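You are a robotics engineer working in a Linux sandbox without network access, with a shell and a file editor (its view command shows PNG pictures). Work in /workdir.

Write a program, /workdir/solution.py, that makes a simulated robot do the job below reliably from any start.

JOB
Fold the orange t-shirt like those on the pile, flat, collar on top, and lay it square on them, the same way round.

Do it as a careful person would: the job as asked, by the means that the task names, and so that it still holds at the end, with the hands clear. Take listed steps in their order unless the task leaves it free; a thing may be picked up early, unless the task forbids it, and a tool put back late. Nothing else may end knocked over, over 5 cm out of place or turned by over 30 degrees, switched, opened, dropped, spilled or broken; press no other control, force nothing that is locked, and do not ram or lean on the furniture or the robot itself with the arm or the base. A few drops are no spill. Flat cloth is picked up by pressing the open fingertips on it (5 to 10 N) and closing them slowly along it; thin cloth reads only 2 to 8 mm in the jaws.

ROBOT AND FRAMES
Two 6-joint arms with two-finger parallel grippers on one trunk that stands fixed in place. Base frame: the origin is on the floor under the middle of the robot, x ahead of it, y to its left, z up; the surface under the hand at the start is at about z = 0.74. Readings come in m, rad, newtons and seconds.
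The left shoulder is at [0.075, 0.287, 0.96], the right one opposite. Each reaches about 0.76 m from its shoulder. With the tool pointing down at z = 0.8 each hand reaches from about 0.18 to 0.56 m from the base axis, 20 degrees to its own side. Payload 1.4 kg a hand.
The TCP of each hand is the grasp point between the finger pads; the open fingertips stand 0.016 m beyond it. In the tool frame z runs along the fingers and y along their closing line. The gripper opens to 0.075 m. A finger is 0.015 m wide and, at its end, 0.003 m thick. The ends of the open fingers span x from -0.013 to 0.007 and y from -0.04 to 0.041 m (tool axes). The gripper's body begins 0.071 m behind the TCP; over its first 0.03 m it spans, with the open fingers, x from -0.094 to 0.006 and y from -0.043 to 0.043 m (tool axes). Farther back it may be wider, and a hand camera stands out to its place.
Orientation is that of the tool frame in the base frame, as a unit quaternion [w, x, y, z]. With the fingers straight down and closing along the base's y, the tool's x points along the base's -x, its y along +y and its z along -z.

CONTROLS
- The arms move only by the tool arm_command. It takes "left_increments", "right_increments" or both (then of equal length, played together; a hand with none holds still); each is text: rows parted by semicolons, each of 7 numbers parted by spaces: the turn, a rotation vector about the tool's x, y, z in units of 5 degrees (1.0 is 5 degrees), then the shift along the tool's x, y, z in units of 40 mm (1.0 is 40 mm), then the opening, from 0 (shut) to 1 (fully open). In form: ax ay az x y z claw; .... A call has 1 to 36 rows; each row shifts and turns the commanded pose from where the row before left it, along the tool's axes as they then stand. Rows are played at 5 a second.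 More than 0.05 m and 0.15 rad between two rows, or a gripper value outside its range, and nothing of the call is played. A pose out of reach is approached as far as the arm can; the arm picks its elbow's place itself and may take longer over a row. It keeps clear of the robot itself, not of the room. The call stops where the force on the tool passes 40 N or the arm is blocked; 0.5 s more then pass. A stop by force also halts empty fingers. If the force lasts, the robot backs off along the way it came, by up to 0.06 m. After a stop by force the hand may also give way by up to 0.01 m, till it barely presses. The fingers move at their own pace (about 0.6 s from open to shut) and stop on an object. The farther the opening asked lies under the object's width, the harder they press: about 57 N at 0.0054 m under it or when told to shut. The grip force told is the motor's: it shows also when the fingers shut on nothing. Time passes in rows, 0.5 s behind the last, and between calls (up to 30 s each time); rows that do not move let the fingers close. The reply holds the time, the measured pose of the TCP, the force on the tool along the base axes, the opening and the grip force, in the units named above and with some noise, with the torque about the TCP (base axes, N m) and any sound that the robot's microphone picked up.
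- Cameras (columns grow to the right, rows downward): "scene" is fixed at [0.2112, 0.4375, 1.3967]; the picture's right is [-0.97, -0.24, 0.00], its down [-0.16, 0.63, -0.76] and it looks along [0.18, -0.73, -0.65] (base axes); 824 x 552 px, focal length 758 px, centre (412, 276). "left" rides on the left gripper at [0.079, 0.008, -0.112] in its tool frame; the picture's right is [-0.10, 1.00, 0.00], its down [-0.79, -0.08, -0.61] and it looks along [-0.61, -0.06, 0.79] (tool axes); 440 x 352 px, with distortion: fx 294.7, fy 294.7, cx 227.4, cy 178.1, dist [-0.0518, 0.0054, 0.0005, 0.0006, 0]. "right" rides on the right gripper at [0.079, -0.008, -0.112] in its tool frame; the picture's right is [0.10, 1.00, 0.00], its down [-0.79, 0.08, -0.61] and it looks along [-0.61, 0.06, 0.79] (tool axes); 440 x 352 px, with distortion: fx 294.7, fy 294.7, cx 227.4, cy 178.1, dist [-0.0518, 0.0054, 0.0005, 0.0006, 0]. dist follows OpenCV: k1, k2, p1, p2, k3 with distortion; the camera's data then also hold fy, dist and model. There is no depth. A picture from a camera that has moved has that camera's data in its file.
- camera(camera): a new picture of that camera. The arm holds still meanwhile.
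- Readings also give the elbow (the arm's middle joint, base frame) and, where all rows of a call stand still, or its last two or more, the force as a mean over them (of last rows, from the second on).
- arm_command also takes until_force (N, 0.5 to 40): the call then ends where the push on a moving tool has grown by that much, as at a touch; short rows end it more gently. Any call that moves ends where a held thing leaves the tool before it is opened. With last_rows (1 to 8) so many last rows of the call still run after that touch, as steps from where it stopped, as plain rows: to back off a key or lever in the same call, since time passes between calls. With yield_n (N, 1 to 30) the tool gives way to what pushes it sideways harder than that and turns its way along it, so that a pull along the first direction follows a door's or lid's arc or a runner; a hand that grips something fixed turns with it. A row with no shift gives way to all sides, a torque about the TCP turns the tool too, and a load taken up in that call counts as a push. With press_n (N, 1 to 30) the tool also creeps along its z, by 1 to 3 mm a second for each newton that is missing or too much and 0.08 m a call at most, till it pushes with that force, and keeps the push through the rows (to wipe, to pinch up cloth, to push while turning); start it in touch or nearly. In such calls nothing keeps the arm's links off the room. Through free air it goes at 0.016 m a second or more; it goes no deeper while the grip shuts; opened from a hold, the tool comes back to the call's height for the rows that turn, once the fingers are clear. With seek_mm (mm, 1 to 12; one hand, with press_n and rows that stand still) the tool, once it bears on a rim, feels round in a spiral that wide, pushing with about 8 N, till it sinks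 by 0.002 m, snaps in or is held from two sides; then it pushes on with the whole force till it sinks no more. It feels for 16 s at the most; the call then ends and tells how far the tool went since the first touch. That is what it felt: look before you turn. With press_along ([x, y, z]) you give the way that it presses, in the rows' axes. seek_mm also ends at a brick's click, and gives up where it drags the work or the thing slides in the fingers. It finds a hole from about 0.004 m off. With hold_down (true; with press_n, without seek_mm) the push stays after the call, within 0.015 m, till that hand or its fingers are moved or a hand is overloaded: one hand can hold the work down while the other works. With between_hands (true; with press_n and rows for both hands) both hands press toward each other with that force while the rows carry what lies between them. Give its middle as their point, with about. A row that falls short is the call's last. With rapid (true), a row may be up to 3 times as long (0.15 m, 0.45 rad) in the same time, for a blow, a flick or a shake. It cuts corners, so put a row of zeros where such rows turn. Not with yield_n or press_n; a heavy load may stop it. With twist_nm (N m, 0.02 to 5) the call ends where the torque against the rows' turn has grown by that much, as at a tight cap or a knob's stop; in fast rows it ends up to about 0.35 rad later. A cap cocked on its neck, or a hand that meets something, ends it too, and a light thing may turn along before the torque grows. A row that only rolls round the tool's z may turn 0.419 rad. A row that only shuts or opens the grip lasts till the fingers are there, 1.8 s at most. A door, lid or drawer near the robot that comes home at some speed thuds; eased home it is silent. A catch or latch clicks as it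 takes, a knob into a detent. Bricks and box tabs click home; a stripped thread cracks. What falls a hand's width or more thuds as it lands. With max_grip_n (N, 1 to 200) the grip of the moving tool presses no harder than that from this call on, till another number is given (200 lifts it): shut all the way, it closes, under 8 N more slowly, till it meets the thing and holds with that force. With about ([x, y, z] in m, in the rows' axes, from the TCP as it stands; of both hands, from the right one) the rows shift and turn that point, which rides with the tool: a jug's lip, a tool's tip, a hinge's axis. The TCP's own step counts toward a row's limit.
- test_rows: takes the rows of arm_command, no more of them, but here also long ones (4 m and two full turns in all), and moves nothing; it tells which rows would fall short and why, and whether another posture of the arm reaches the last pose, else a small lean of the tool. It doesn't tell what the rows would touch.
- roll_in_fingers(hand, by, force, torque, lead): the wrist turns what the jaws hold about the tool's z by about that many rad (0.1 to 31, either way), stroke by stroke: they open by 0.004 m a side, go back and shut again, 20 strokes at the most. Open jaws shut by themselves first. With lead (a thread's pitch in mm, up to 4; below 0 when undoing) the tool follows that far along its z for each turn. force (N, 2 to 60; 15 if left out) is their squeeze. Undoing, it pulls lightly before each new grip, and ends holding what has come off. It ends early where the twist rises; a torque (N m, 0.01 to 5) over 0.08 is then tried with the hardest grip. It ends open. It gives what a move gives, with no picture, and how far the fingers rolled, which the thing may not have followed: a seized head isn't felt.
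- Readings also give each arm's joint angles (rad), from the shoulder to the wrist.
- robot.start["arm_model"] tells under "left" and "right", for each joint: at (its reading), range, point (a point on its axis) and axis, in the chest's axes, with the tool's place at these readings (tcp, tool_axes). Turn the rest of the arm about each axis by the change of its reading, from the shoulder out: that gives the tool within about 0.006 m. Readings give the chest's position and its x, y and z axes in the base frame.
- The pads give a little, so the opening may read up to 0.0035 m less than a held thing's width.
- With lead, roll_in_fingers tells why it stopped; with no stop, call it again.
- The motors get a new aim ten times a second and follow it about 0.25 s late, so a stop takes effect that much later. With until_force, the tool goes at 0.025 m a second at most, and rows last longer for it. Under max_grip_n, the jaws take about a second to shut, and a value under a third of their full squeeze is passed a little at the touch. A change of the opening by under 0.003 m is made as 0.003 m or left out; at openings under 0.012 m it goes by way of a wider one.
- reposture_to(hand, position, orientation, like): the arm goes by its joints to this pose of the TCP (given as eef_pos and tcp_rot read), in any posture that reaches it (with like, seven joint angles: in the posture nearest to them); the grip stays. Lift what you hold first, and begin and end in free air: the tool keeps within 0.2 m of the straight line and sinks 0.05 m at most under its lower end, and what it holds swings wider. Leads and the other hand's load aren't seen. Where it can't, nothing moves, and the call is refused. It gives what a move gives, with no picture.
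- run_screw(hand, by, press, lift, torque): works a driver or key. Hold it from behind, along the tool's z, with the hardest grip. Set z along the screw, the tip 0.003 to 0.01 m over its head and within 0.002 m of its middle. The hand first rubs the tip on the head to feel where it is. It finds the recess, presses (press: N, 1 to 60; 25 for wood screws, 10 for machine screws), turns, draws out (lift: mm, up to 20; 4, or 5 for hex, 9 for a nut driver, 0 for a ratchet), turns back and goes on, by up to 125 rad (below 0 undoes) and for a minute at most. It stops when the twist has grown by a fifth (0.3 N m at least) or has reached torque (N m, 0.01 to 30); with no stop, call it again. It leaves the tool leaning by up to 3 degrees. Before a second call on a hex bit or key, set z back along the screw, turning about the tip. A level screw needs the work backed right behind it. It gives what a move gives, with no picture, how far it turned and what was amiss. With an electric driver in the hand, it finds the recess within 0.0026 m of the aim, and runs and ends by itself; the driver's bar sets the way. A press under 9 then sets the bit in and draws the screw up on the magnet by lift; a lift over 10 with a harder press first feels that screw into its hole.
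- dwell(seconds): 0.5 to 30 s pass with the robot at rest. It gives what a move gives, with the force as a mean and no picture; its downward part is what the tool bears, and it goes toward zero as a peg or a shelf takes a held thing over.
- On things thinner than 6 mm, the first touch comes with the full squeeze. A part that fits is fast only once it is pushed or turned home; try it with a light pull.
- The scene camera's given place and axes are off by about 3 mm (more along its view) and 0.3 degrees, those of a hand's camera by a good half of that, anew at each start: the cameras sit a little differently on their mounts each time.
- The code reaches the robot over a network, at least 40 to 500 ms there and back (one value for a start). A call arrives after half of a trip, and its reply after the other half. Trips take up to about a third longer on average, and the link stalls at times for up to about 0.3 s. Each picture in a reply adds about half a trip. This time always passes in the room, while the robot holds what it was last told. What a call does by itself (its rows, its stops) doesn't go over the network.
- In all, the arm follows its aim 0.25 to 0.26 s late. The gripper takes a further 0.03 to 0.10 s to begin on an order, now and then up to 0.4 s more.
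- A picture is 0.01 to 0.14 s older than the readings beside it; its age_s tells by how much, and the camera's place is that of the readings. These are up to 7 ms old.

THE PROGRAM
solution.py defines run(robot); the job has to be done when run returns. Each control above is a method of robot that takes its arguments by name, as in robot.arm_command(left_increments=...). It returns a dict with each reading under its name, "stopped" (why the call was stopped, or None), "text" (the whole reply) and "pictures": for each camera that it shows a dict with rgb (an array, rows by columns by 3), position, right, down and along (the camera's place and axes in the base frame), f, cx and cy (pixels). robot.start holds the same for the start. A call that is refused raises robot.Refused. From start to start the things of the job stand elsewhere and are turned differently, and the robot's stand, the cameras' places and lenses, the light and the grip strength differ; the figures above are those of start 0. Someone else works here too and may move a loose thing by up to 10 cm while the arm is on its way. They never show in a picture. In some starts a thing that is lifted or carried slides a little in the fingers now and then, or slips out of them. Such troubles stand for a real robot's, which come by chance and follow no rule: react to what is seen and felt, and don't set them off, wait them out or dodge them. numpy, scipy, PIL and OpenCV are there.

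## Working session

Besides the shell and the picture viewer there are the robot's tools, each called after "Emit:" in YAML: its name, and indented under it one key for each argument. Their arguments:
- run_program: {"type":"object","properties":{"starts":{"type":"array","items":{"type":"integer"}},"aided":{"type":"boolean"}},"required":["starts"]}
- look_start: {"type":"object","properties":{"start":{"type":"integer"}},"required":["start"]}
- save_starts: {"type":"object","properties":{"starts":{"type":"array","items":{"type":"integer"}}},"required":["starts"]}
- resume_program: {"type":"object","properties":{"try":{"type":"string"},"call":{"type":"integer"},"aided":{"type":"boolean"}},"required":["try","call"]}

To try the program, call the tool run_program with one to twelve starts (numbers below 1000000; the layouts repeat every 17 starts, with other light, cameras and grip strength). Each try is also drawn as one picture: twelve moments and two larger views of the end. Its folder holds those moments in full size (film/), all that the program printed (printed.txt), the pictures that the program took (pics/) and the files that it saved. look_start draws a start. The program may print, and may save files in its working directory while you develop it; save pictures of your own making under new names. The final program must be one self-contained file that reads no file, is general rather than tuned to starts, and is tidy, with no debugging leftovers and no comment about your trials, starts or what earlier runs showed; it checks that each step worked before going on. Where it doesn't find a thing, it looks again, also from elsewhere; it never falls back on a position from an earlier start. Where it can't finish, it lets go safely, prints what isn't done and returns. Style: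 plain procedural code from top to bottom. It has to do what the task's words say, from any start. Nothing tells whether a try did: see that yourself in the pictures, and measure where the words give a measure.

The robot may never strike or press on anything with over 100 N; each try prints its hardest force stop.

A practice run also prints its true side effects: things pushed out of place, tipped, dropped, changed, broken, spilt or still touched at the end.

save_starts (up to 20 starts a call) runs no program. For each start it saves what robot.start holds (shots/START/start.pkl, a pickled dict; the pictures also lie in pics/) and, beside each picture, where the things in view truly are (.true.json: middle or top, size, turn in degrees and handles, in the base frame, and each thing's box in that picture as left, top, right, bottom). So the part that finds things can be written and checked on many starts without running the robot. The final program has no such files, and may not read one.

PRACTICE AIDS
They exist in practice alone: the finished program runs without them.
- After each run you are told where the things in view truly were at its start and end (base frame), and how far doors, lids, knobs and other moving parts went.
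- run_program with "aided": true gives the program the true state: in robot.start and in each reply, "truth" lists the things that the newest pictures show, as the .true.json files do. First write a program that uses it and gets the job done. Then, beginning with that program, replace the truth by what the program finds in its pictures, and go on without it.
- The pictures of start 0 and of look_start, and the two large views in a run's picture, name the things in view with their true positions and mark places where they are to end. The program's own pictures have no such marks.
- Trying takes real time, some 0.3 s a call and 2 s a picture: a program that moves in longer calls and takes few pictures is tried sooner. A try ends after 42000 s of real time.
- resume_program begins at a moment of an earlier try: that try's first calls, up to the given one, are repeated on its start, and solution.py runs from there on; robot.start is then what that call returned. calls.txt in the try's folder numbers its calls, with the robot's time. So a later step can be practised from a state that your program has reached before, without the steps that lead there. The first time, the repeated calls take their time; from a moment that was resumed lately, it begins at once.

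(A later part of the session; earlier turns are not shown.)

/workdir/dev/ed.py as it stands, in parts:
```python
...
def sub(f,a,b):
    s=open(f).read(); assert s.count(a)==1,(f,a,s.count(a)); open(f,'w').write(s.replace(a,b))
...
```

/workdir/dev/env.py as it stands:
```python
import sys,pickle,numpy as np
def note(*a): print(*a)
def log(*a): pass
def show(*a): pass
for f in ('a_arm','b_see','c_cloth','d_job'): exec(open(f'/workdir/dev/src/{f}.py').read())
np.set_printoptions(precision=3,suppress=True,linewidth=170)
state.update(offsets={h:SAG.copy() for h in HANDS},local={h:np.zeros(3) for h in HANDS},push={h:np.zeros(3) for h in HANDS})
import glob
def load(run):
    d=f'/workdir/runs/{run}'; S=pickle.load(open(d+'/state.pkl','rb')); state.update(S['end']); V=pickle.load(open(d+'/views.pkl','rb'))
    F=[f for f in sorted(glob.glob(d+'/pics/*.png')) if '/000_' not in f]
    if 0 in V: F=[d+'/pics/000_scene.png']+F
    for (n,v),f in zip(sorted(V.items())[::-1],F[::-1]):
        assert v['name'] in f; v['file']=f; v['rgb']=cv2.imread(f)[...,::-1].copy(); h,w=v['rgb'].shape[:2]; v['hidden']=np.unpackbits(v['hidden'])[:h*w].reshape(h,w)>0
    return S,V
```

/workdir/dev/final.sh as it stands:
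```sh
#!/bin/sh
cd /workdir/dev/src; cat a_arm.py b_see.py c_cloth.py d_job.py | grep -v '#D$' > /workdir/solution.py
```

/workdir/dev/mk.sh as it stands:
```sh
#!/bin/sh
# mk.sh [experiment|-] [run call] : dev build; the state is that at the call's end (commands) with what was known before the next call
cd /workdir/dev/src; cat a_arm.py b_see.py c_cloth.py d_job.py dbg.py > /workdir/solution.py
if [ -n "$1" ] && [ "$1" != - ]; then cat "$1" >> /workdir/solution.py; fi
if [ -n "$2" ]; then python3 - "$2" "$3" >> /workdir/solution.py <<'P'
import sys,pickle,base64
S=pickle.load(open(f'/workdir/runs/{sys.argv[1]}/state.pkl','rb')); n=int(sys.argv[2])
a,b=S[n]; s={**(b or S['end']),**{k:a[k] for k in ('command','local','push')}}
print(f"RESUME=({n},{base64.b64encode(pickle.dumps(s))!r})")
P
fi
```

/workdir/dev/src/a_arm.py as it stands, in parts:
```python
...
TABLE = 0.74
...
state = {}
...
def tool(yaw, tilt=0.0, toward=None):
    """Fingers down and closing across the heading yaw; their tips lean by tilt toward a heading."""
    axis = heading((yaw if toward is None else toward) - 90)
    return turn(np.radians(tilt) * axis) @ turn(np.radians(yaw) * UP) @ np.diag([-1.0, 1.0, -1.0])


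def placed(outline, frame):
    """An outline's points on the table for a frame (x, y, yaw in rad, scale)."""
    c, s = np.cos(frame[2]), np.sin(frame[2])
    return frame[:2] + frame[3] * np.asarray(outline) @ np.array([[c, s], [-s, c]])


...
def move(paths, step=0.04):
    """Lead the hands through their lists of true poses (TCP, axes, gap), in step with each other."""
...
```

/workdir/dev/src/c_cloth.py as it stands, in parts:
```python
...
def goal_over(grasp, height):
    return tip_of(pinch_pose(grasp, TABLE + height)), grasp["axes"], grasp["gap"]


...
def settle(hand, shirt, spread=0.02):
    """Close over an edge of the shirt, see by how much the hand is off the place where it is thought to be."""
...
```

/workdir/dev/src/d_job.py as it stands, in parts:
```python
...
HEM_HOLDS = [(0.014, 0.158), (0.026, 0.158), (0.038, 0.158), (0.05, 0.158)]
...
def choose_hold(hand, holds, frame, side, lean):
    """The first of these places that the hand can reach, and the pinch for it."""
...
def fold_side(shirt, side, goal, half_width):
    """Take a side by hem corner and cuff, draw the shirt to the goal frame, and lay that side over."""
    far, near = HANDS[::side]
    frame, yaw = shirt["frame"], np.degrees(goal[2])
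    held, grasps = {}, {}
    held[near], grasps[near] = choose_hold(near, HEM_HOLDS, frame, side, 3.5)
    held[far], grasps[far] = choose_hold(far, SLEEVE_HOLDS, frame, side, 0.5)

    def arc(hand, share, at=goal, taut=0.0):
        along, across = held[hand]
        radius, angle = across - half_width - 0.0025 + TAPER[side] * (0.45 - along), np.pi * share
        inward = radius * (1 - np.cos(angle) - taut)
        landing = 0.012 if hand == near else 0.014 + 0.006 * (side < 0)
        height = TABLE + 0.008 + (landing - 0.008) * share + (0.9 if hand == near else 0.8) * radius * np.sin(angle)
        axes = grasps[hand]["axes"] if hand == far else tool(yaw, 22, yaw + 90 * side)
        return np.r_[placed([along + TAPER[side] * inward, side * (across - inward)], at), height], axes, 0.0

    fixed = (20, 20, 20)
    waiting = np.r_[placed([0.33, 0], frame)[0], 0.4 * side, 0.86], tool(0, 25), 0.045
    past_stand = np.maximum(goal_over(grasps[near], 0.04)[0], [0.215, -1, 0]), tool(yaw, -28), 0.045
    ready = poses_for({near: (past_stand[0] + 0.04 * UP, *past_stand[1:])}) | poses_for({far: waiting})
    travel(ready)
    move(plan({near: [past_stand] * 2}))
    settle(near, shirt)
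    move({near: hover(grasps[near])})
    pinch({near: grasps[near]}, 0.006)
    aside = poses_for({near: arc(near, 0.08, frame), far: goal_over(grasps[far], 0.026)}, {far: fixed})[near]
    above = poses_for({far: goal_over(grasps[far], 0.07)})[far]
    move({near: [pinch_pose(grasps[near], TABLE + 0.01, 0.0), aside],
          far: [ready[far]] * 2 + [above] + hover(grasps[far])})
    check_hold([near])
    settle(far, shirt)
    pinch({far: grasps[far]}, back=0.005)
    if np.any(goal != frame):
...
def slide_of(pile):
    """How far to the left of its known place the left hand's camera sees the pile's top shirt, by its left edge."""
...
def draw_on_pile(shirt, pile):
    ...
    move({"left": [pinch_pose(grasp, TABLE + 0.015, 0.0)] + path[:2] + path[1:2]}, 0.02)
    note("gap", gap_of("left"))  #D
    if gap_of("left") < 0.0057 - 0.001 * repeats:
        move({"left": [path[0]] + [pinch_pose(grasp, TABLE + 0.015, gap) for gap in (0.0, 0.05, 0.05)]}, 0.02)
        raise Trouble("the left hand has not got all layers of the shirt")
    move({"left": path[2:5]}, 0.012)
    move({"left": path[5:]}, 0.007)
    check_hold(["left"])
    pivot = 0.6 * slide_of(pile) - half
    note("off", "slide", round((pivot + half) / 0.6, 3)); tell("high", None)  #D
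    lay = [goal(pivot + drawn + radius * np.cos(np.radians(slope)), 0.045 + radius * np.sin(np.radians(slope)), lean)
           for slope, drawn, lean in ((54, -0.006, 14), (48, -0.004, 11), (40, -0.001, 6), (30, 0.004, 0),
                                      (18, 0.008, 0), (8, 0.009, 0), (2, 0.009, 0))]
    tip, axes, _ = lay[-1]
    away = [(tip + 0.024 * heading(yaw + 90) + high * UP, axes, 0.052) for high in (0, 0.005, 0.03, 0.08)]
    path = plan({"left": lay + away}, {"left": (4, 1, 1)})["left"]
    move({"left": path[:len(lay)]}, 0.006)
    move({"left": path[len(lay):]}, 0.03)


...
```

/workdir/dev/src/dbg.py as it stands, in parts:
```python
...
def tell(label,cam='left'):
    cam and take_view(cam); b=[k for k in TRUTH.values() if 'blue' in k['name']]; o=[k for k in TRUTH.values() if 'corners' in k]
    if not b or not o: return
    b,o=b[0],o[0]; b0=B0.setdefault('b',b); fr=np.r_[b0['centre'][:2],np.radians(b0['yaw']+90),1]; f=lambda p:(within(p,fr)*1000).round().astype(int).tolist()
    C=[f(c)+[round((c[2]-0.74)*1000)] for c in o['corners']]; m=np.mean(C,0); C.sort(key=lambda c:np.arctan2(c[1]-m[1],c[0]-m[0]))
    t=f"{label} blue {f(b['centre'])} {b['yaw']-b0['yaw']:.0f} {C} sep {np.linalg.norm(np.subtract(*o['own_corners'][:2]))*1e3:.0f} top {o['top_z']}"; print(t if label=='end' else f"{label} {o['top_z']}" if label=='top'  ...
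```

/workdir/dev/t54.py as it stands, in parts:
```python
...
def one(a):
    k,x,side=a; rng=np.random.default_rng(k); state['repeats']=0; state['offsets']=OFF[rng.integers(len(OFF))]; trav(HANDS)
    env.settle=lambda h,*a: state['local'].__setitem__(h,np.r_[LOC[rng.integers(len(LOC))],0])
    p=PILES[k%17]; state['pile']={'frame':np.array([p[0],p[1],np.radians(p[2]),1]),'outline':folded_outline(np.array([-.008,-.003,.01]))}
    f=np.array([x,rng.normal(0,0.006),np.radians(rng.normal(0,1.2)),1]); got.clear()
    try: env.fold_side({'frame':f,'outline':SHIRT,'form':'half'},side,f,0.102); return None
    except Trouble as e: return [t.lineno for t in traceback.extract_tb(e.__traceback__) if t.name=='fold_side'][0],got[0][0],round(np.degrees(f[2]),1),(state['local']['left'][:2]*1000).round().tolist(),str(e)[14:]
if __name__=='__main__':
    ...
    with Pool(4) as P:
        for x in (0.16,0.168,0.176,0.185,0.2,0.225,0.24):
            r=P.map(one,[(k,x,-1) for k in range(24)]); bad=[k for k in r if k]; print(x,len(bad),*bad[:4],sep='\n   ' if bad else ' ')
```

```bash
cd /workdir/dev; cat ed.py; cat > /tmp/e.py <<'E'
from ed import *
sub(D,'''    held[near], grasps[near] = choose_hold(near, HEM_HOLDS, frame, side, 3.5)
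    held[far]''','''    held[far]''')
sub(D,'''    past_stand = np.maximum(goal_over(grasps[near], 0.04)[0], [0.215, -1, 0]), tool(yaw, -28), 0.045
''','''    corner = np.r_[placed([0.014, 0.18 * side], frame), TABLE + 0.04]
    past_stand = np.maximum(corner, [0.215, -1, 0]), tool(yaw, -28), 0.045
''')
sub(D,'''    settle(near, shirt)
    move({near: hover''','''    settle(near, shirt)
    held[near], grasps[near] = choose_hold(near, HEM_HOLDS[min(state["repeats"] // 2, 2):], frame, side, 3.5)
    move({near: hover''')
E
PYTHONPATH=. python3 /tmp/e.py; sed -i 's/got\[0\]\[0\]/got[-1][0]/; s/Pool(4)/Pool(2)/; s/(0.16,0.168,0.176,0.185,0.2,0.225,0.24)/(0.16,0.168,0.176,0.185)/; s/bad\[:4\]/bad[:7]/' t54.py; OMP_NUM_THREADS=1 timeout 560 python3 t54.py
```

```text
A,B,C,D,G=('/workdir/dev/src/'+k for k in('a_arm.py','b_see.py','c_cloth.py','d_job.py','dbg.py'))
def sub(f,a,b):
    s=open(f).read(); assert s.count(a)==1,(f,a,s.count(a)); open(f,'w').write(s.replace(a,b))
def between(f,a,b,new):
    s=open(f).read(); i=s.index(a); j=s.index(b,i) if b else len(s); open(f,'w').write(s[:i]+new+s[j:])
[0.0053 0.0004] [0.0082 0.0064] 60
0.16
   2
   (164, 0.026, np.float64(1.5), [8.0, -11.0], 'right hand at [0.53 0.09 0.76], left hand at [ 0.19 -0.01  0.76]')
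   (164, 0.014, np.float64(1.2), [-4.0, -4.0], 'right hand at [0.53 0.08 0.76], left hand at [ 0.17 -0.02  0.76]')
0.168 0
0.176 0
0.185 0
```

```bash
cd /workdir/dev; cat > /tmp/e.py <<'E'
from ed import *
sub(D,'pivot = 0.6 * slide_of(pile) - half','pivot = 0.85 * slide_of(pile) - half')
sub(D,'round((pivot + half) / 0.6, 3)','round((pivot + half) / 0.85, 3)')
sub(D,'''((54, -0.006, 14), (48, -0.004, 11), (40, -0.001, 6), (30, 0.004, 0),
                                      (18, 0.008, 0), (8, 0.009, 0), (2, 0.009, 0))]''','''((54, -0.009, 14), (48, -0.008, 11), (40, -0.006, 6), (30, -0.001, 0),
                                      (18, 0.003, 0), (8, 0.004, 0), (2, 0.004, 0))]''')
sub(D,'''    move({"left": path[:len(lay)]}, 0.006)
''','''    move({"left": path[:4]}, 0.006); tell("s30"); move({"left": path[4:5]}, 0.006); tell("s18"); path, lay = path[5:], lay[5:]  #D
    move({"left": path[:len(lay)]}, 0.006)
    tell("s2")  #D
''')
E
PYTHONPATH=. python3 /tmp/e.py; ./final.sh; python3 fake.py 2>&1 | tail -18; ./mk.sh; python3 fake.py 3 4 | tail -3
```

```text
0 folded t=229 {}
1 folded t=224 {}
2 folded t=224 {}
3 folded t=226 {'r1': (0.004, 0)}
4 folded t=243 {'r1': (0.005, 0)}
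5 folded t=231 {}
6 folded t=224 {}
7 folded t=220 {}
8 folded t=222 {}
9 folded t=235 {}
10 folded t=243 {'r1': (0.004, 0)}
11 folded t=225 {}
12 folded t=223 {}
13 folded t=226 {'r1': (0.004, 0)}
14 folded t=224 {}
15 folded t=230 {'r1': (0.004, 0)}
16 folded t=225 {}
3 folded t=227 {'r1': (0.004, 42)}
4 folded t=245 {'r1': (0.005, 20)}
```

Emit:
run_program:
  starts: [126,127,128,129,130,131,132,133,134,135,136,137]
  aided: true

```text
start 126: the program ran to its end; ended at 251 s after 118 calls; force stops 0; side effects: none; picture: runs/089_start126/film.png
truly, at the start (base frame, m): orange t-shirt middle [0.456, -0.009, 0.742], its own corners (two of the hem, then the upper outer ends) [[0.211, -0.21, 0.742], [0.183, 0.154, 0.742], [0.562, 0.275, 0.743], [0.603, -0.273, 0.743]], the middle of its top edge [0.679, 0.008, 0.742], 100% lying open; folded blue t-shirt middle [0.435, 0.427, 0.771], turned -89.0 degrees; folded grey t-shirt middle [0.435, 0.429, 0.75], turned -90.0 degrees
truly, at the end (base frame, m): orange t-shirt middle [0.437, 0.431, 0.792], its own corners (two of the hem, then the upper outer ends) [[0.547, 0.481, 0.791], [0.558, 0.43, 0.793], [0.474, 0.478, 0.8], [0.425, 0.407, 0.789]], the middle of its top edge [0.548, 0.441, 0.792], 27% lying open; folded blue t-shirt middle [0.434, 0.434, 0.771], turned -87.0 degrees; folded grey t-shirt middle [0.435, 0.429, 0.75], turned -90.0 degrees
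start blue [0, 0] 0 sep 21 ; [97] off slide 0.0
high blue [-1, 3] 1 sep 55 ; s30 blue [-2, 7] 2 sep 54 ; s18 blue [-2, 7] 2 sep 52 ; s2 blue [-2, 7] 2 sep 51 ; top 0.819; top 0.817; top 0.813; [118] off pile [0.006 0.001 4.416] [0.226 0.208]
end blue [-1, 7] 2 [[-93, -106, 51], [129, -78, 28], [100, 114, 48], [-104, 87, 60]] sep 52 top 0.813
The t-shirt lies folded on the pile.

start 127: the program ran to its end; ended at 240 s after 119 calls; force stops 0; side effects: none; picture: runs/089_start127/film.png
truly, at the start (base frame, m): orange t-shirt middle [0.452, -0.016, 0.742], its own corners (two of the hem, then the upper outer ends) [[0.175, -0.171, 0.742], [0.212, 0.192, 0.742], [0.606, 0.244, 0.742], [0.55, -0.302, 0.742]], the middle of its top edge [0.675, -0.039, 0.742], 100% lying open; folded blue t-shirt middle [0.303, 0.45, 0.771], turned -76.0 degrees; folded grey t-shirt middle [0.306, 0.457, 0.75], turned -77.0 degrees
truly, at the end (base frame, m): orange t-shirt middle [0.3, 0.449, 0.793], its own corners (two of the hem, then the upper outer ends) [[0.401, 0.507, 0.788], [0.41, 0.468, 0.791], [0.345, 0.506, 0.798], [0.305, 0.428, 0.79]], the middle of its top edge [0.411, 0.478, 0.792], 27% lying open; folded blue t-shirt middle [0.3, 0.456, 0.771], turned -75.0 degrees; folded grey t-shirt middle [0.306, 0.458, 0.75], turned -77.0 degrees
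start blue [0, 0] 0 sep 20 ; [98] off slide 0.004
high blue [0, 1] 0 sep 47 ; s30 blue [-1, 7] 1 sep 44 ; s18 blue [-1, 7] 1 sep 40 ; s2 blue [-1, 7] 1 sep 38 ; top 0.823; top 0.817; top 0.813; [119] off pile [-0.001  0.     0.82 ] [0.228 0.209]
end blue [-1, 7] 1 [[-113, -95, 61], [100, -105, 60], [98, 107, 51], [-103, 93, 63]] sep 40 top 0.813
The t-shirt lies folded on the pile.

start 128: the program ran to its end; ended at 289 s after 127 calls; force stops 0; side effects: none; picture: runs/089_start128/film.png
truly, at the start (base frame, m): orange t-shirt middle [0.447, -0.016, 0.742], its own corners (two of the hem, then the upper outer ends) [[0.176, -0.181, 0.742], [0.2, 0.183, 0.742], [0.591, 0.25, 0.743], [0.556, -0.298, 0.743]], the middle of its top edge [0.67, -0.03, 0.742], 100% lying open; folded blue t-shirt middle [0.503, 0.432, 0.771], turned -68.0 degrees; folded grey t-shirt middle [0.504, 0.435, 0.75], turned -70.0 degrees
truly, at the end (base frame, m): orange t-shirt middle [0.498, 0.42, 0.793], its own corners (two of the hem, then the upper outer ends) [[0.582, 0.493, 0.791], [0.602, 0.459, 0.792], [0.541, 0.472, 0.796], [0.503, 0.403, 0.792]], the middle of its top edge [0.6, 0.467, 0.793], 27% lying open; folded blue t-shirt middle [0.502, 0.432, 0.771], turned -68.0 degrees; folded grey t-shirt middle [0.504, 0.435, 0.75], turned -70.0 degrees
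start blue [0, 0] 0 sep 20 ; [106] off slide 0.001
high blue [0, 0] 0 sep 45 ; s30 blue [-1, 0] 0 sep 45 ; s18 blue [-1, 0] 0 sep 42 ; s2 blue [-1, 0] 0 sep 40 ; top 0.823; top 0.822; top 0.813; [127] off pile [-0.007 -0.006  1.769] [0.231 0.209]
end blue [-1, 0] 0 [[-116, -108, 44], [94, -120, 61], [93, 96, 58], [-116, 84, 49]] sep 39 top 0.813
The t-shirt lies folded on the pile.

start 129: the program ran to its end; ended at 276 s after 132 calls; force stops 0; side effects: none; picture: runs/089_start129/film.png
truly, at the start (base frame, m): orange t-shirt middle [0.523, -0.108, 0.742], its own corners (two of the hem, then the upper outer ends) [[0.249, -0.268, 0.742], [0.279, 0.095, 0.742], [0.672, 0.155, 0.743], [0.627, -0.392, 0.742]], the middle of its top edge [0.746, -0.126, 0.742], 100% lying open
truly, at the end (base frame, m): orange t-shirt middle [0.53, 0.379, 0.795], its own corners (two of the hem, then the upper outer ends) [[0.636, 0.371, 0.783], [0.629, 0.348, 0.787], [0.56, 0.4, 0.797], [0.505, 0.393, 0.786]], the middle of its top edge [0.639, 0.366, 0.784], 25% lying open; folded blue t-shirt middle [0.535, 0.385, 0.771], turned -107.0 degrees; folded grey t-shirt middle [0.535, 0.38, 0.75], turned -109.0 degrees
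start blue [0, 0] 0 sep 21 ; [111] off slide 0.005
high blue [0, 0] 0 sep 23 ; s30 blue [-1, 4] 1 sep 23 ; s18 blue [-1, 4] 1 sep 23 ; s2 blue [-1, 4] 1 sep 23 ; top 0.826; top 0.819; top 0.819; [132] off pile [-0.003 -0.     2.298] [0.216 0.205]
end blue [-1, 4] 1 [[-105, -108, 51], [117, -92, 33], [91, 105, 57], [-114, 72, 60]] sep 24 top 0.813
The t-shirt lies folded on the pile.

start 130: the program ran to its end; ended at 246 s after 118 calls; force stops 0; side effects: none; picture: runs/089_start130/film.png
truly, at the start (base frame, m): orange t-shirt middle [0.481, -0.057, 0.742], its own corners (two of the hem, then the upper outer ends) [[0.204, -0.212, 0.742], [0.241, 0.151, 0.742], [0.635, 0.203, 0.743], [0.579, -0.343, 0.743]], the middle of its top edge [0.704, -0.08, 0.742], 100% lying open; folded blue t-shirt middle [0.399, 0.404, 0.771], turned -69.0 degrees; folded grey t-shirt middle [0.401, 0.408, 0.75], turned -70.0 degrees
truly, at the end (base frame, m): orange t-shirt middle [0.39, 0.41, 0.792], its own corners (two of the hem, then the upper outer ends) [[0.469, 0.487, 0.79], [0.51, 0.425, 0.793], [0.404, 0.375, 0.793], [0.363, 0.4, 0.787]], the middle of its top edge [0.491, 0.468, 0.784], 29% lying open; folded blue t-shirt middle [0.391, 0.418, 0.771], turned -67.0 degrees; folded grey t-shirt middle [0.401, 0.408, 0.75], turned -70.0 degrees
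start blue [0, 0] 0 sep 20 ; [97] off slide 0.019
high blue [-2, 16] 2 sep 73 ; s30 blue [-2, 16] 2 sep 72 ; s18 blue [-2, 16] 2 sep 73 ; s2 blue [-2, 16] 2 sep 74 ; top 0.82; top 0.819; top 0.814; [118] off pile [0.    0.01  3.895] [0.227 0.214]
end blue [-2, 16] 2 [[-103, -95, 46], [101, -103, 35], [89, 121, 64], [-124, 102, 46]] sep 74 top 0.81
The t-shirt lies folded on the pile.

start 131: the program ran to its end; ended at 236 s after 118 calls; force stops 0; side effects: none; picture: runs/089_start131/film.png
truly, at the start (base frame, m): orange t-shirt middle [0.462, -0.022, 0.742], its own corners (two of the hem, then the upper outer ends) [[0.199, -0.2, 0.742], [0.205, 0.164, 0.743], [0.593, 0.25, 0.743], [0.585, -0.299, 0.743]], the middle of its top edge [0.686, -0.026, 0.742], 100% lying open; folded blue t-shirt middle [0.442, 0.472, 0.771], turned -91.0 degrees; folded grey t-shirt middle [0.442, 0.472, 0.75], turned -93.0 degrees
truly, at the end (base frame, m): orange t-shirt middle [0.432, 0.47, 0.791], its own corners (two of the hem, then the upper outer ends) [[0.525, 0.496, 0.788], [0.549, 0.43, 0.788], [0.503, 0.452, 0.788], [0.44, 0.454, 0.788]], the middle of its top edge [0.529, 0.478, 0.788], 27% lying open; folded blue t-shirt middle [0.434, 0.493, 0.771], turned -89.0 degrees
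start blue [0, 0] 0 sep 18 ; [97] off slide 0.016
high blue [-5, 12] 1 sep 68 ; s30 blue [-8, 21] 2 sep 73 ; s18 blue [-8, 21] 2 sep 74 ; s2 blue [-8, 21] 2 sep 73 ; top 0.823; top 0.818; top 0.814; [118] off pile [-0.012  0.003 -3.72 ] [0.218 0.215]
end blue [-8, 21] 2 [[-120, -95, 44], [85, -123, 37], [93, 104, 51], [-111, 101, 63]] sep 70 top 0.812
The t-shirt lies folded on the pile.

start 132: the program ran to its end; ended at 269 s after 131 calls; force stops 0; side effects: none; picture: runs/089_start132/film.png
truly, at the start (base frame, m): orange t-shirt middle [0.542, -0.135, 0.742], its own corners (two of the hem, then the upper outer ends) [[0.253, -0.266, 0.742], [0.321, 0.093, 0.743], [0.717, 0.111, 0.742], [0.615, -0.428, 0.743]], the middle of its top edge [0.762, -0.177, 0.742], 100% lying open; folded blue t-shirt middle [0.427, 0.36, 0.771], turned -117.0 degrees; folded grey t-shirt middle [0.428, 0.365, 0.75], turned -118.0 degrees
truly, at the end (base frame, m): orange t-shirt middle [0.423, 0.36, 0.793], its own corners (two of the hem, then the upper outer ends) [[0.518, 0.339, 0.801], [0.441, 0.274, 0.794], [0.446, 0.301, 0.793], [0.44, 0.33, 0.792]], the middle of its top edge [0.513, 0.311, 0.783], 28% lying open; folded blue t-shirt middle [0.427, 0.36, 0.771], turned -117.0 degrees; folded grey t-shirt middle [0.428, 0.365, 0.75], turned -118.0 degrees
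start blue [0, 0] 0 sep 18 ; [110] off slide 0.003
high blue [0, 0] 0 sep 95 ; s30 blue [0, 0] 0 sep 99 ; s18 blue [0, 0] 0 sep 97 ; s2 blue [0, 0] 0 sep 100 ; top 0.835; top 0.828; top 0.823; [131] off pile [ 0.001 -0.005 -5.292] [0.217 0.227]
end blue [0, 0] 0 [[-118, -76, 56], [73, -136, 11], [105, 97, 67], [-80, 109, 63]] sep 101 top 0.822
The t-shirt lies folded on the pile.

start 133: the program ran to its end; ended at 263 s after 119 calls; force stops 0; side effects: none; picture: runs/089_start133/film.png
truly, at the start (base frame, m): orange t-shirt middle [0.443, -0.125, 0.742], its own corners (two of the hem, then the upper outer ends) [[0.194, -0.322, 0.742], [0.173, 0.043, 0.743], [0.554, 0.157, 0.743], [0.585, -0.391, 0.743]], the middle of its top edge [0.667, -0.112, 0.742], 100% lying open; folded blue t-shirt middle [0.461, 0.351, 0.771], turned -99.0 degrees; folded grey t-shirt middle [0.462, 0.345, 0.75], turned -100.0 degrees
truly, at the end (base frame, m): orange t-shirt middle [0.456, 0.359, 0.795], its own corners (two of the hem, then the upper outer ends) [[0.574, 0.37, 0.786], [0.566, 0.344, 0.791], [0.507, 0.399, 0.807], [0.461, 0.319, 0.791]], the middle of its top edge [0.559, 0.349, 0.792], 25% lying open; folded blue t-shirt middle [0.461, 0.351, 0.771], turned -99.0 degrees; folded grey t-shirt middle [0.462, 0.345, 0.75], turned -100.0 degrees
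start blue [0, 0] 0 sep 21 ; [98] off slide 0.001
high blue [0, 0] 0 sep 33 ; s30 blue [0, 0] 0 sep 32 ; s18 blue [0, 0] 0 sep 22 ; s2 blue [0, 0] 0 sep 22 ; top 0.825; top 0.824; top 0.82; [119] off pile [-0.005  0.003  0.559] [0.219 0.207]
end blue [0, 0] 0 [[-107, -92, 45], [110, -80, 43], [90, 102, 70], [-113, 96, 47]] sep 28 top 0.815
The t-shirt lies folded on the pile.

start 134: the program ran to its end; ended at 266 s after 117 calls; force stops 0; side effects: none; picture: runs/089_start134/film.png
truly, at the start (base frame, m): orange t-shirt middle [0.493, -0.005, 0.742], its own corners (two of the hem, then the upper outer ends) [[0.231, -0.184, 0.742], [0.236, 0.181, 0.743], [0.624, 0.267, 0.743], [0.616, -0.282, 0.743]], the middle of its top edge [0.717, -0.009, 0.742], 100% lying open; folded blue t-shirt middle [0.515, 0.451, 0.771], turned -72.0 degrees; folded grey t-shirt middle [0.517, 0.458, 0.75], turned -74.0 degrees
truly, at the end (base frame, m): orange t-shirt middle [0.507, 0.45, 0.793], its own corners (two of the hem, then the upper outer ends) [[0.599, 0.52, 0.787], [0.618, 0.496, 0.792], [0.524, 0.512, 0.801], [0.505, 0.435, 0.791]], the middle of its top edge [0.601, 0.495, 0.799], 26% lying open; folded blue t-shirt middle [0.514, 0.453, 0.771], turned -72.0 degrees; folded grey t-shirt middle [0.517, 0.458, 0.75], turned -74.0 degrees
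start blue [0, 0] 0 sep 13 ; [96] off slide 0.0
high blue [0, 0] 0 sep 42 ; s30 blue [0, 2] 0 sep 42 ; s18 blue [0, 2] 0 sep 36 ; s2 blue [0, 2] 0 sep 28 ; top 0.825; top 0.823; top 0.818; [117] off pile [-0.004 -0.002  9.895] [0.232 0.207]
end blue [0, 2] 0 [[-99, -111, 47], [130, -76, 46], [72, 115, 63], [-122, 78, 56]] sep 31 top 0.811
The t-shirt lies folded on the pile.

start 135: the program ran to its end; ended at 236 s after 120 calls; force stops 0; side effects: none; picture: runs/089_start135/film.png
truly, at the start (base frame, m): orange t-shirt middle [0.457, -0.112, 0.742], its own corners (two of the hem, then the upper outer ends) [[0.193, -0.289, 0.742], [0.201, 0.075, 0.742], [0.589, 0.159, 0.743], [0.578, -0.389, 0.742]], the middle of its top edge [0.681, -0.117, 0.742], 100% lying open; folded blue t-shirt middle [0.356, 0.334, 0.771], turned -98.0 degrees; folded grey t-shirt middle [0.357, 0.328, 0.75], turned -100.0 degrees
truly, at the end (base frame, m): orange t-shirt middle [0.348, 0.326, 0.793], its own corners (two of the hem, then the upper outer ends) [[0.465, 0.35, 0.792], [0.463, 0.291, 0.796], [0.401, 0.337, 0.788], [0.338, 0.308, 0.79]], the middle of its top edge [0.454, 0.316, 0.788], 27% lying open; folded blue t-shirt middle [0.356, 0.334, 0.771], turned -98.0 degrees
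start blue [0, 0] 0 sep 17 ; [99] off slide 0.006
high blue [0, 0] 0 sep 51 ; s30 blue [0, 0] 0 sep 55 ; s18 blue [0, 0] 0 sep 54 ; s2 blue [0, 0] 0 sep 51 ; top 0.828; top 0.826; top 0.817; [120] off pile [-0.    -0.007 -0.609] [0.216 0.216]
end blue [0, 0] 0 [[-111, -100, 47], [111, -109, 37], [101, 90, 44], [-96, 87, 44]] sep 59 top 0.816
The t-shirt lies folded on the pile.

start 136: the program ran to its end; ended at 247 s after 118 calls; force stops 0; side effects: none; picture: runs/089_start136/film.png
truly, at the start (base frame, m): orange t-shirt middle [0.457, -0.049, 0.742], its own corners (two of the hem, then the upper outer ends) [[0.19, -0.221, 0.742], [0.205, 0.144, 0.742], [0.594, 0.221, 0.743], [0.573, -0.328, 0.743]], the middle of its top edge [0.681, -0.057, 0.742], 100% lying open; folded blue t-shirt middle [0.383, 0.349, 0.771], turned -95.0 degrees; folded grey t-shirt middle [0.383, 0.346, 0.75], turned -96.0 degrees
truly, at the end (base frame, m): orange t-shirt middle [0.381, 0.348, 0.793], its own corners (two of the hem, then the upper outer ends) [[0.49, 0.356, 0.788], [0.498, 0.305, 0.794], [0.439, 0.333, 0.787], [0.379, 0.334, 0.789]], the middle of its top edge [0.485, 0.346, 0.793], 28% lying open; folded blue t-shirt middle [0.383, 0.349, 0.771], turned -95.0 degrees; folded grey t-shirt middle [0.383, 0.346, 0.75], turned -96.0 degrees
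start blue [0, 0] 0 sep 21 ; [97] off slide 0.003
high blue [0, 0] 1 sep 57 ; s30 blue [0, 0] 1 sep 56 ; s18 blue [0, 0] 1 sep 59 ; s2 blue [0, 0] 1 sep 57 ; top 0.832; top 0.83; top 0.826; [118] off pile [-0.001  0.002 -4.512] [0.22  0.221]
end blue [0, 0] 0 [[-112, -91, 52], [114, -107, 47], [97, 101, 68], [-99, 105, 51]] sep 52 top 0.817
The t-shirt lies folded on the pile.

start 137: the program ran to its end; ended at 300 s after 148 calls; force stops 0; side effects: none; picture: runs/089_start137/film.png
truly, at the start (base frame, m): orange t-shirt middle [0.442, -0.038, 0.742], its own corners (two of the hem, then the upper outer ends) [[0.187, -0.227, 0.742], [0.178, 0.138, 0.742], [0.562, 0.24, 0.743], [0.576, -0.309, 0.743]], the middle of its top edge [0.666, -0.032, 0.742], 100% lying open; folded blue t-shirt middle [0.422, 0.395, 0.771], turned -94.0 degrees; folded grey t-shirt middle [0.422, 0.392, 0.75], turned -96.0 degrees
truly, at the end (base frame, m): orange t-shirt middle [0.413, 0.399, 0.793], its own corners (two of the hem, then the upper outer ends) [[0.522, 0.415, 0.791], [0.518, 0.324, 0.79], [0.478, 0.365, 0.787], [0.392, 0.399, 0.798]], the middle of its top edge [0.521, 0.385, 0.794], 28% lying open; folded blue t-shirt middle [0.418, 0.41, 0.771], turned -93.0 degrees
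Trying again: the right hand has no hold of the shirt.
start blue [0, 0] 0 sep 29 ; [126] off slide 0.014
high blue [-4, 12] 1 sep 85 ; s30 blue [-5, 15] 1 sep 87 ; s18 blue [-5, 15] 1 sep 88 ; s2 blue [-5, 15] 1 sep 87 ; top 0.831; top 0.823; top 0.818; [147] off pile [ -0.004   0.005 -13.504] [0.213 0.227]
end blue [-5, 15] 1 [[-129, -72, 48], [87, -115, 12], [106, 96, 53], [-85, 122, 48]] sep 91 top 0.818
Not done: the folded t-shirt does not lie square on the pile (it is off by up to 2.4 cm and 14 degrees).
```

```bash
cd /workdir/dev; python3 fin2.py /tmp/f.png 360 '089*'; python3 t52.py '089*'; python3 t53.py '089*'
```

```text
089_start126 L [ 92 113 119] R [-112 -109 -102] fold [-101 -112] top [108 122] ext [ 119 -112 -112  139] mid 0 4 [232. 206.]
089_start127 L [ 96 107 110] R [-100 -107 -111] fold [-116 -116] top [124 122] ext [ 110 -111 -120  126] mid -1 4 [228. 205.]
089_start128 L [ 93 104 109] R [-117 -122 -127] fold [-125 -123] top [128 113] ext [ 109 -127 -126  128] mid -10 -2 [235. 208.]
089_start129 L [ 90 102 108] R [-107 -106 -104] fold [-104 -111] top [121 103] ext [ 108 -107 -112  126] mid -3 2 [222. 201.]
089_start130 L [109 128 126] R [ -98 -106 -111] fold [-108 -120] top [115 115] ext [ 130 -115 -120  130] mid 8 0 [226. 200.]
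089_start131 L [105 112 109] R [-102 -111 -119] fold [-117 -115] top [106 103] ext [ 112 -119 -119  116] mid -1 -6 [222. 200.]
089_start132 L [111 110 106] R [-104 -120 -122] fold [-108  -98] top [109 120] ext [ 112 -126 -116  123] mid -3 6 [222. 202.]
089_start133 L [101 109 108] R [ -99 -102 -103] fold [-108 -114] top [104 112] ext [ 110 -103 -115  120] mid 2 -2 [225. 202.]
089_start134 L [ 89 116 122] R [-121 -112 -103] fold [-110 -128] top [137 100] ext [ 122 -121 -128  137] mid -2 0 [231. 207.]
089_start135 L [ 93 104 104] R [-112 -118 -128] fold [-119 -107] top [116 112] ext [ 105 -128 -121  117] mid -10 0 [227. 204.]
089_start136 L [109 112 109] R [-102 -118 -127] fold [-115 -104] top [118 119] ext [ 113 -128 -115  121] mid -3 4 [226. 202.]
089_start137 L [121 123 114] R [ -95 -116 -124] fold [-125 -100] top [111 118] ext [ 125 -125 -125  124] mid 4 1 [226. 203.]
[ 101.  112.  112. -106. -112. -115. -113. -112.  116.  113.  115. -118. -119.  126.]
[10.  7.  7.  8.  6. 10.  7.  9.  9.  7.  7.  8.  5.  7.]
089_start126  -262     1    14    43    82   301     4   -35     7     0   200   184   192    71
089_start127  -279     7     6    57    74   296     0   -17     7     4   198   198   200    74
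089_start128  -278     8     2    55    70   294   -12   -27     0     1   203   198   204    66
089_start129  -285    -1     0    42    62   304    -6   -25     4     5   196   178   188    60
089_start130  -266    -1     2    57    86   296     6   -23    16    19   211   195   210    70
089_start131  -284     8    -1    61    71   294    -3   -13    21    16   205   200   212    63
089_start132  -288    -5     4    37    66   317    -2   -30     0     3   209   188   209    81
089_start133  -276   -16     0    39    66   304     6   -21     0     1   201   180   185    74
089_start134  -266    12    19    53    79   292     2   -25     2     0   201   182   190    60
089_start135  -284   -14    -4    35    67   317    -8   -40     0     6   202   182   193    62
089_start136  -275    -3     5    48    72   299     2   -21     0     3   206   182   202    76
089_start137  -297    -2     3    46    79   330     8   -25    15    14   207   200   202    70
               m0 est-m0  pe  pinch  last travel   m1  resid slide s  West  W0  W1 gap
             -279    -1     4    48    73   304    -0   -25     6     6   203   189   199    69
               10     8     6     8     7    11     6     7     7     6     4     8     9     6
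```

View /tmp/f.png

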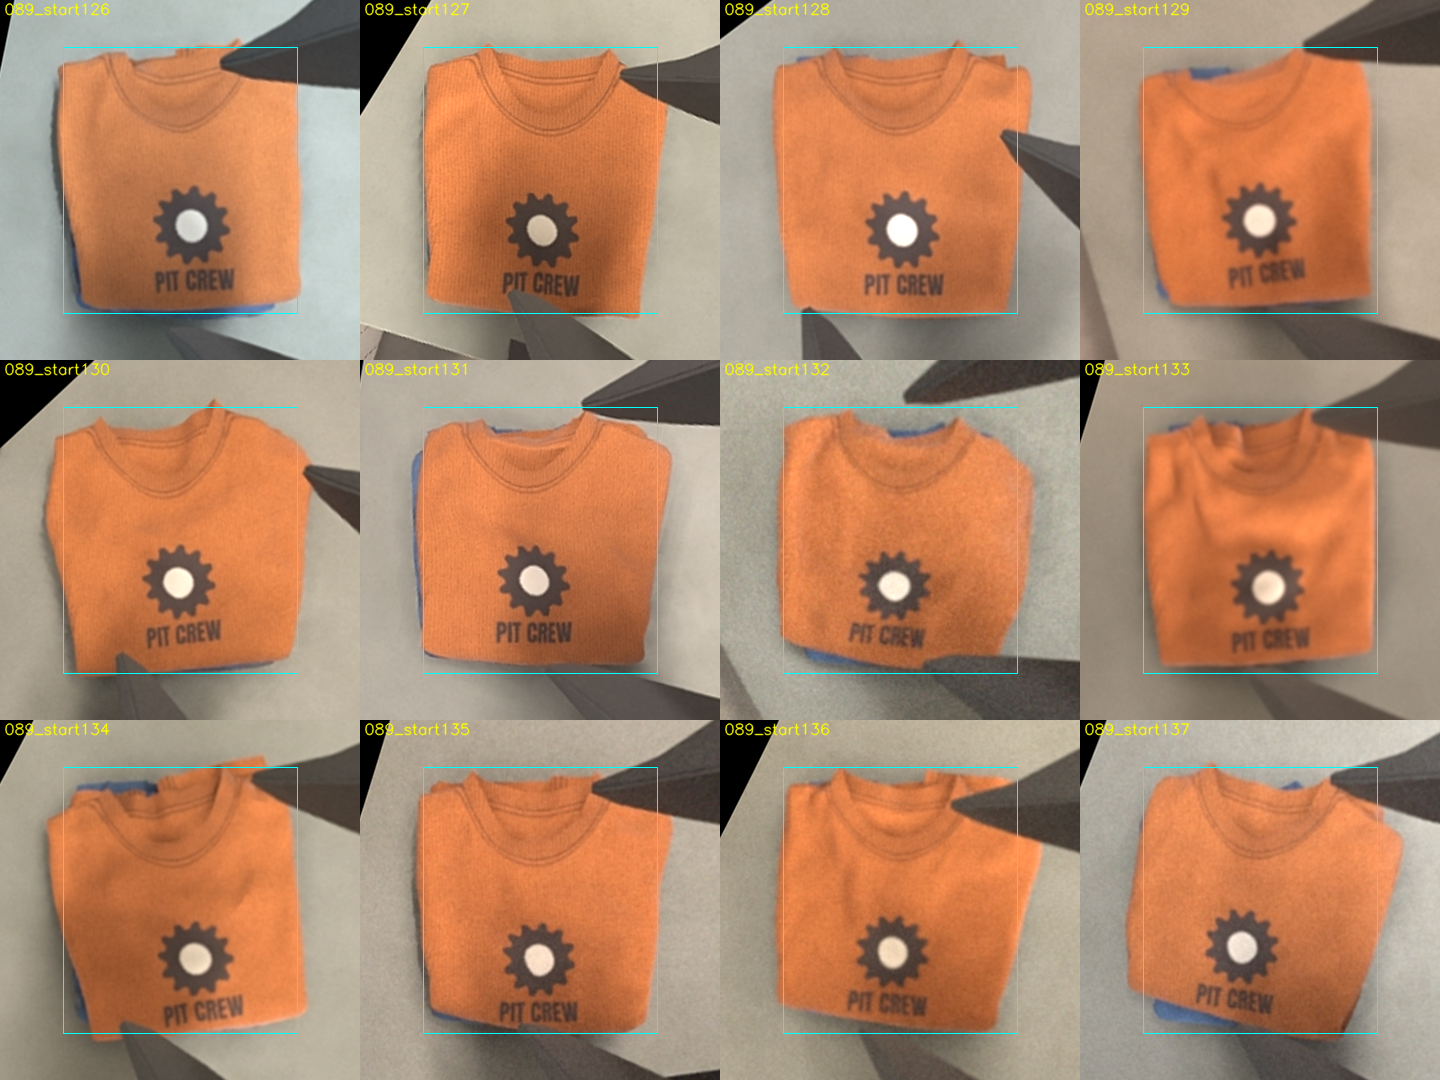

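```bash
cd /workdir/runs; for s in 132 137 134; do ls 089_start$s/pics | tail -16 | tr '\n' ' '; echo; grep 'TELL start\|TELL high\|TELL s30\|## stage\|## gap' 089_start$s/log.txt | cut -c1-150; done; python3 - <<'E'
import cv2,numpy as np
ims=[cv2.imread(f'/workdir/runs/089_start{s}/film.png')[600:,:640] for s in (132,137,134,131)]
cv2.imwrite('/tmp/m.png',np.vstack([np.hstack(ims[:2]),np.hstack(ims[2:])]))
E
```

```text
139_left.json 139_left.png 141_left.json 141_left.png 143_left.json 143_left.png 146_left.json 146_left.png 149_left.json 149_left.png 156_left.json 156_left.png 159_left.json 159_left.png 162_left.json 162_left.png 
## stage [   0.041   -0.08  -148.062]
## stage [ 0.018 -0.017 -7.409]
TELL start blue [0, 0] 0 [[-51, -362, 11], [152, -403, 21], [188, -213, 7], [-34, -176, 12]] sep 18 top 0.779
## gap 0.0081
TELL high blue [0, 0] 0 [[-110, -122, 40], [84, -132, 11], [69, 14, 180], [-90, 38, 164]] sep 95 top 0.971
TELL s30 blue [0, 0] 0 [[-112, -94, 58], [76, -135, 11], [90, 67, 119], [-67, 97, 93]] sep 99 top 0.918
154_left.json 154_left.png 156_left.json 156_left.png 158_left.json 158_left.png 160_left.json 160_left.png 164_left.json 164_left.png 170_left.json 170_left.png 174_left.json 174_left.png 177_left.json 177_left.png 
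## stage [  -0.065   -0.141 -177.23 ]
## stage [-0.003 -0.022  0.896]
TELL start blue [0, 0] 0 [[-120, -394, 7], [81, -400, 18], [102, -199, 11], [-126, -194, 7]] sep 29 top 0.773
## gap 0.007
TELL high blue [-4, 12] 1 [[-119, -119, 54], [89, -125, 12], [83, 15, 162], [-72, 45, 161]] sep 85 top 0.959
TELL s30 blue [-5, 15] 1 [[-128, -76, 48], [88, -116, 11], [99, 65, 96], [-57, 107, 80]] sep 87 top 0.905
123_left.json 123_left.png 126_left.json 126_left.png 128_left.json 128_left.png 130_left.json 130_left.png 133_left.json 133_left.png 140_left.json 140_left.png 144_left.json 144_left.png 147_left.json 147_left.png 
## stage [ -0.307  -0.091 163.204]
## stage [-0.012  0.007  4.9  ]
TELL start blue [0, 0] 0 [[-106, -376, 20], [120, -339, 7], [102, -165, 10], [-136, -185, 10]] sep 13 top 0.779
## gap 0.0063
TELL high blue [0, 0] 0 [[-97, -137, 32], [127, -96, 42], [74, 23, 140], [-104, 32, 129]] sep 42 top 0.957
TELL s30 blue [0, 2] 0 [[-99, -113, 59], [130, -75, 47], [81, 79, 84], [-98, 79, 74]] sep 42 top 0.907
```

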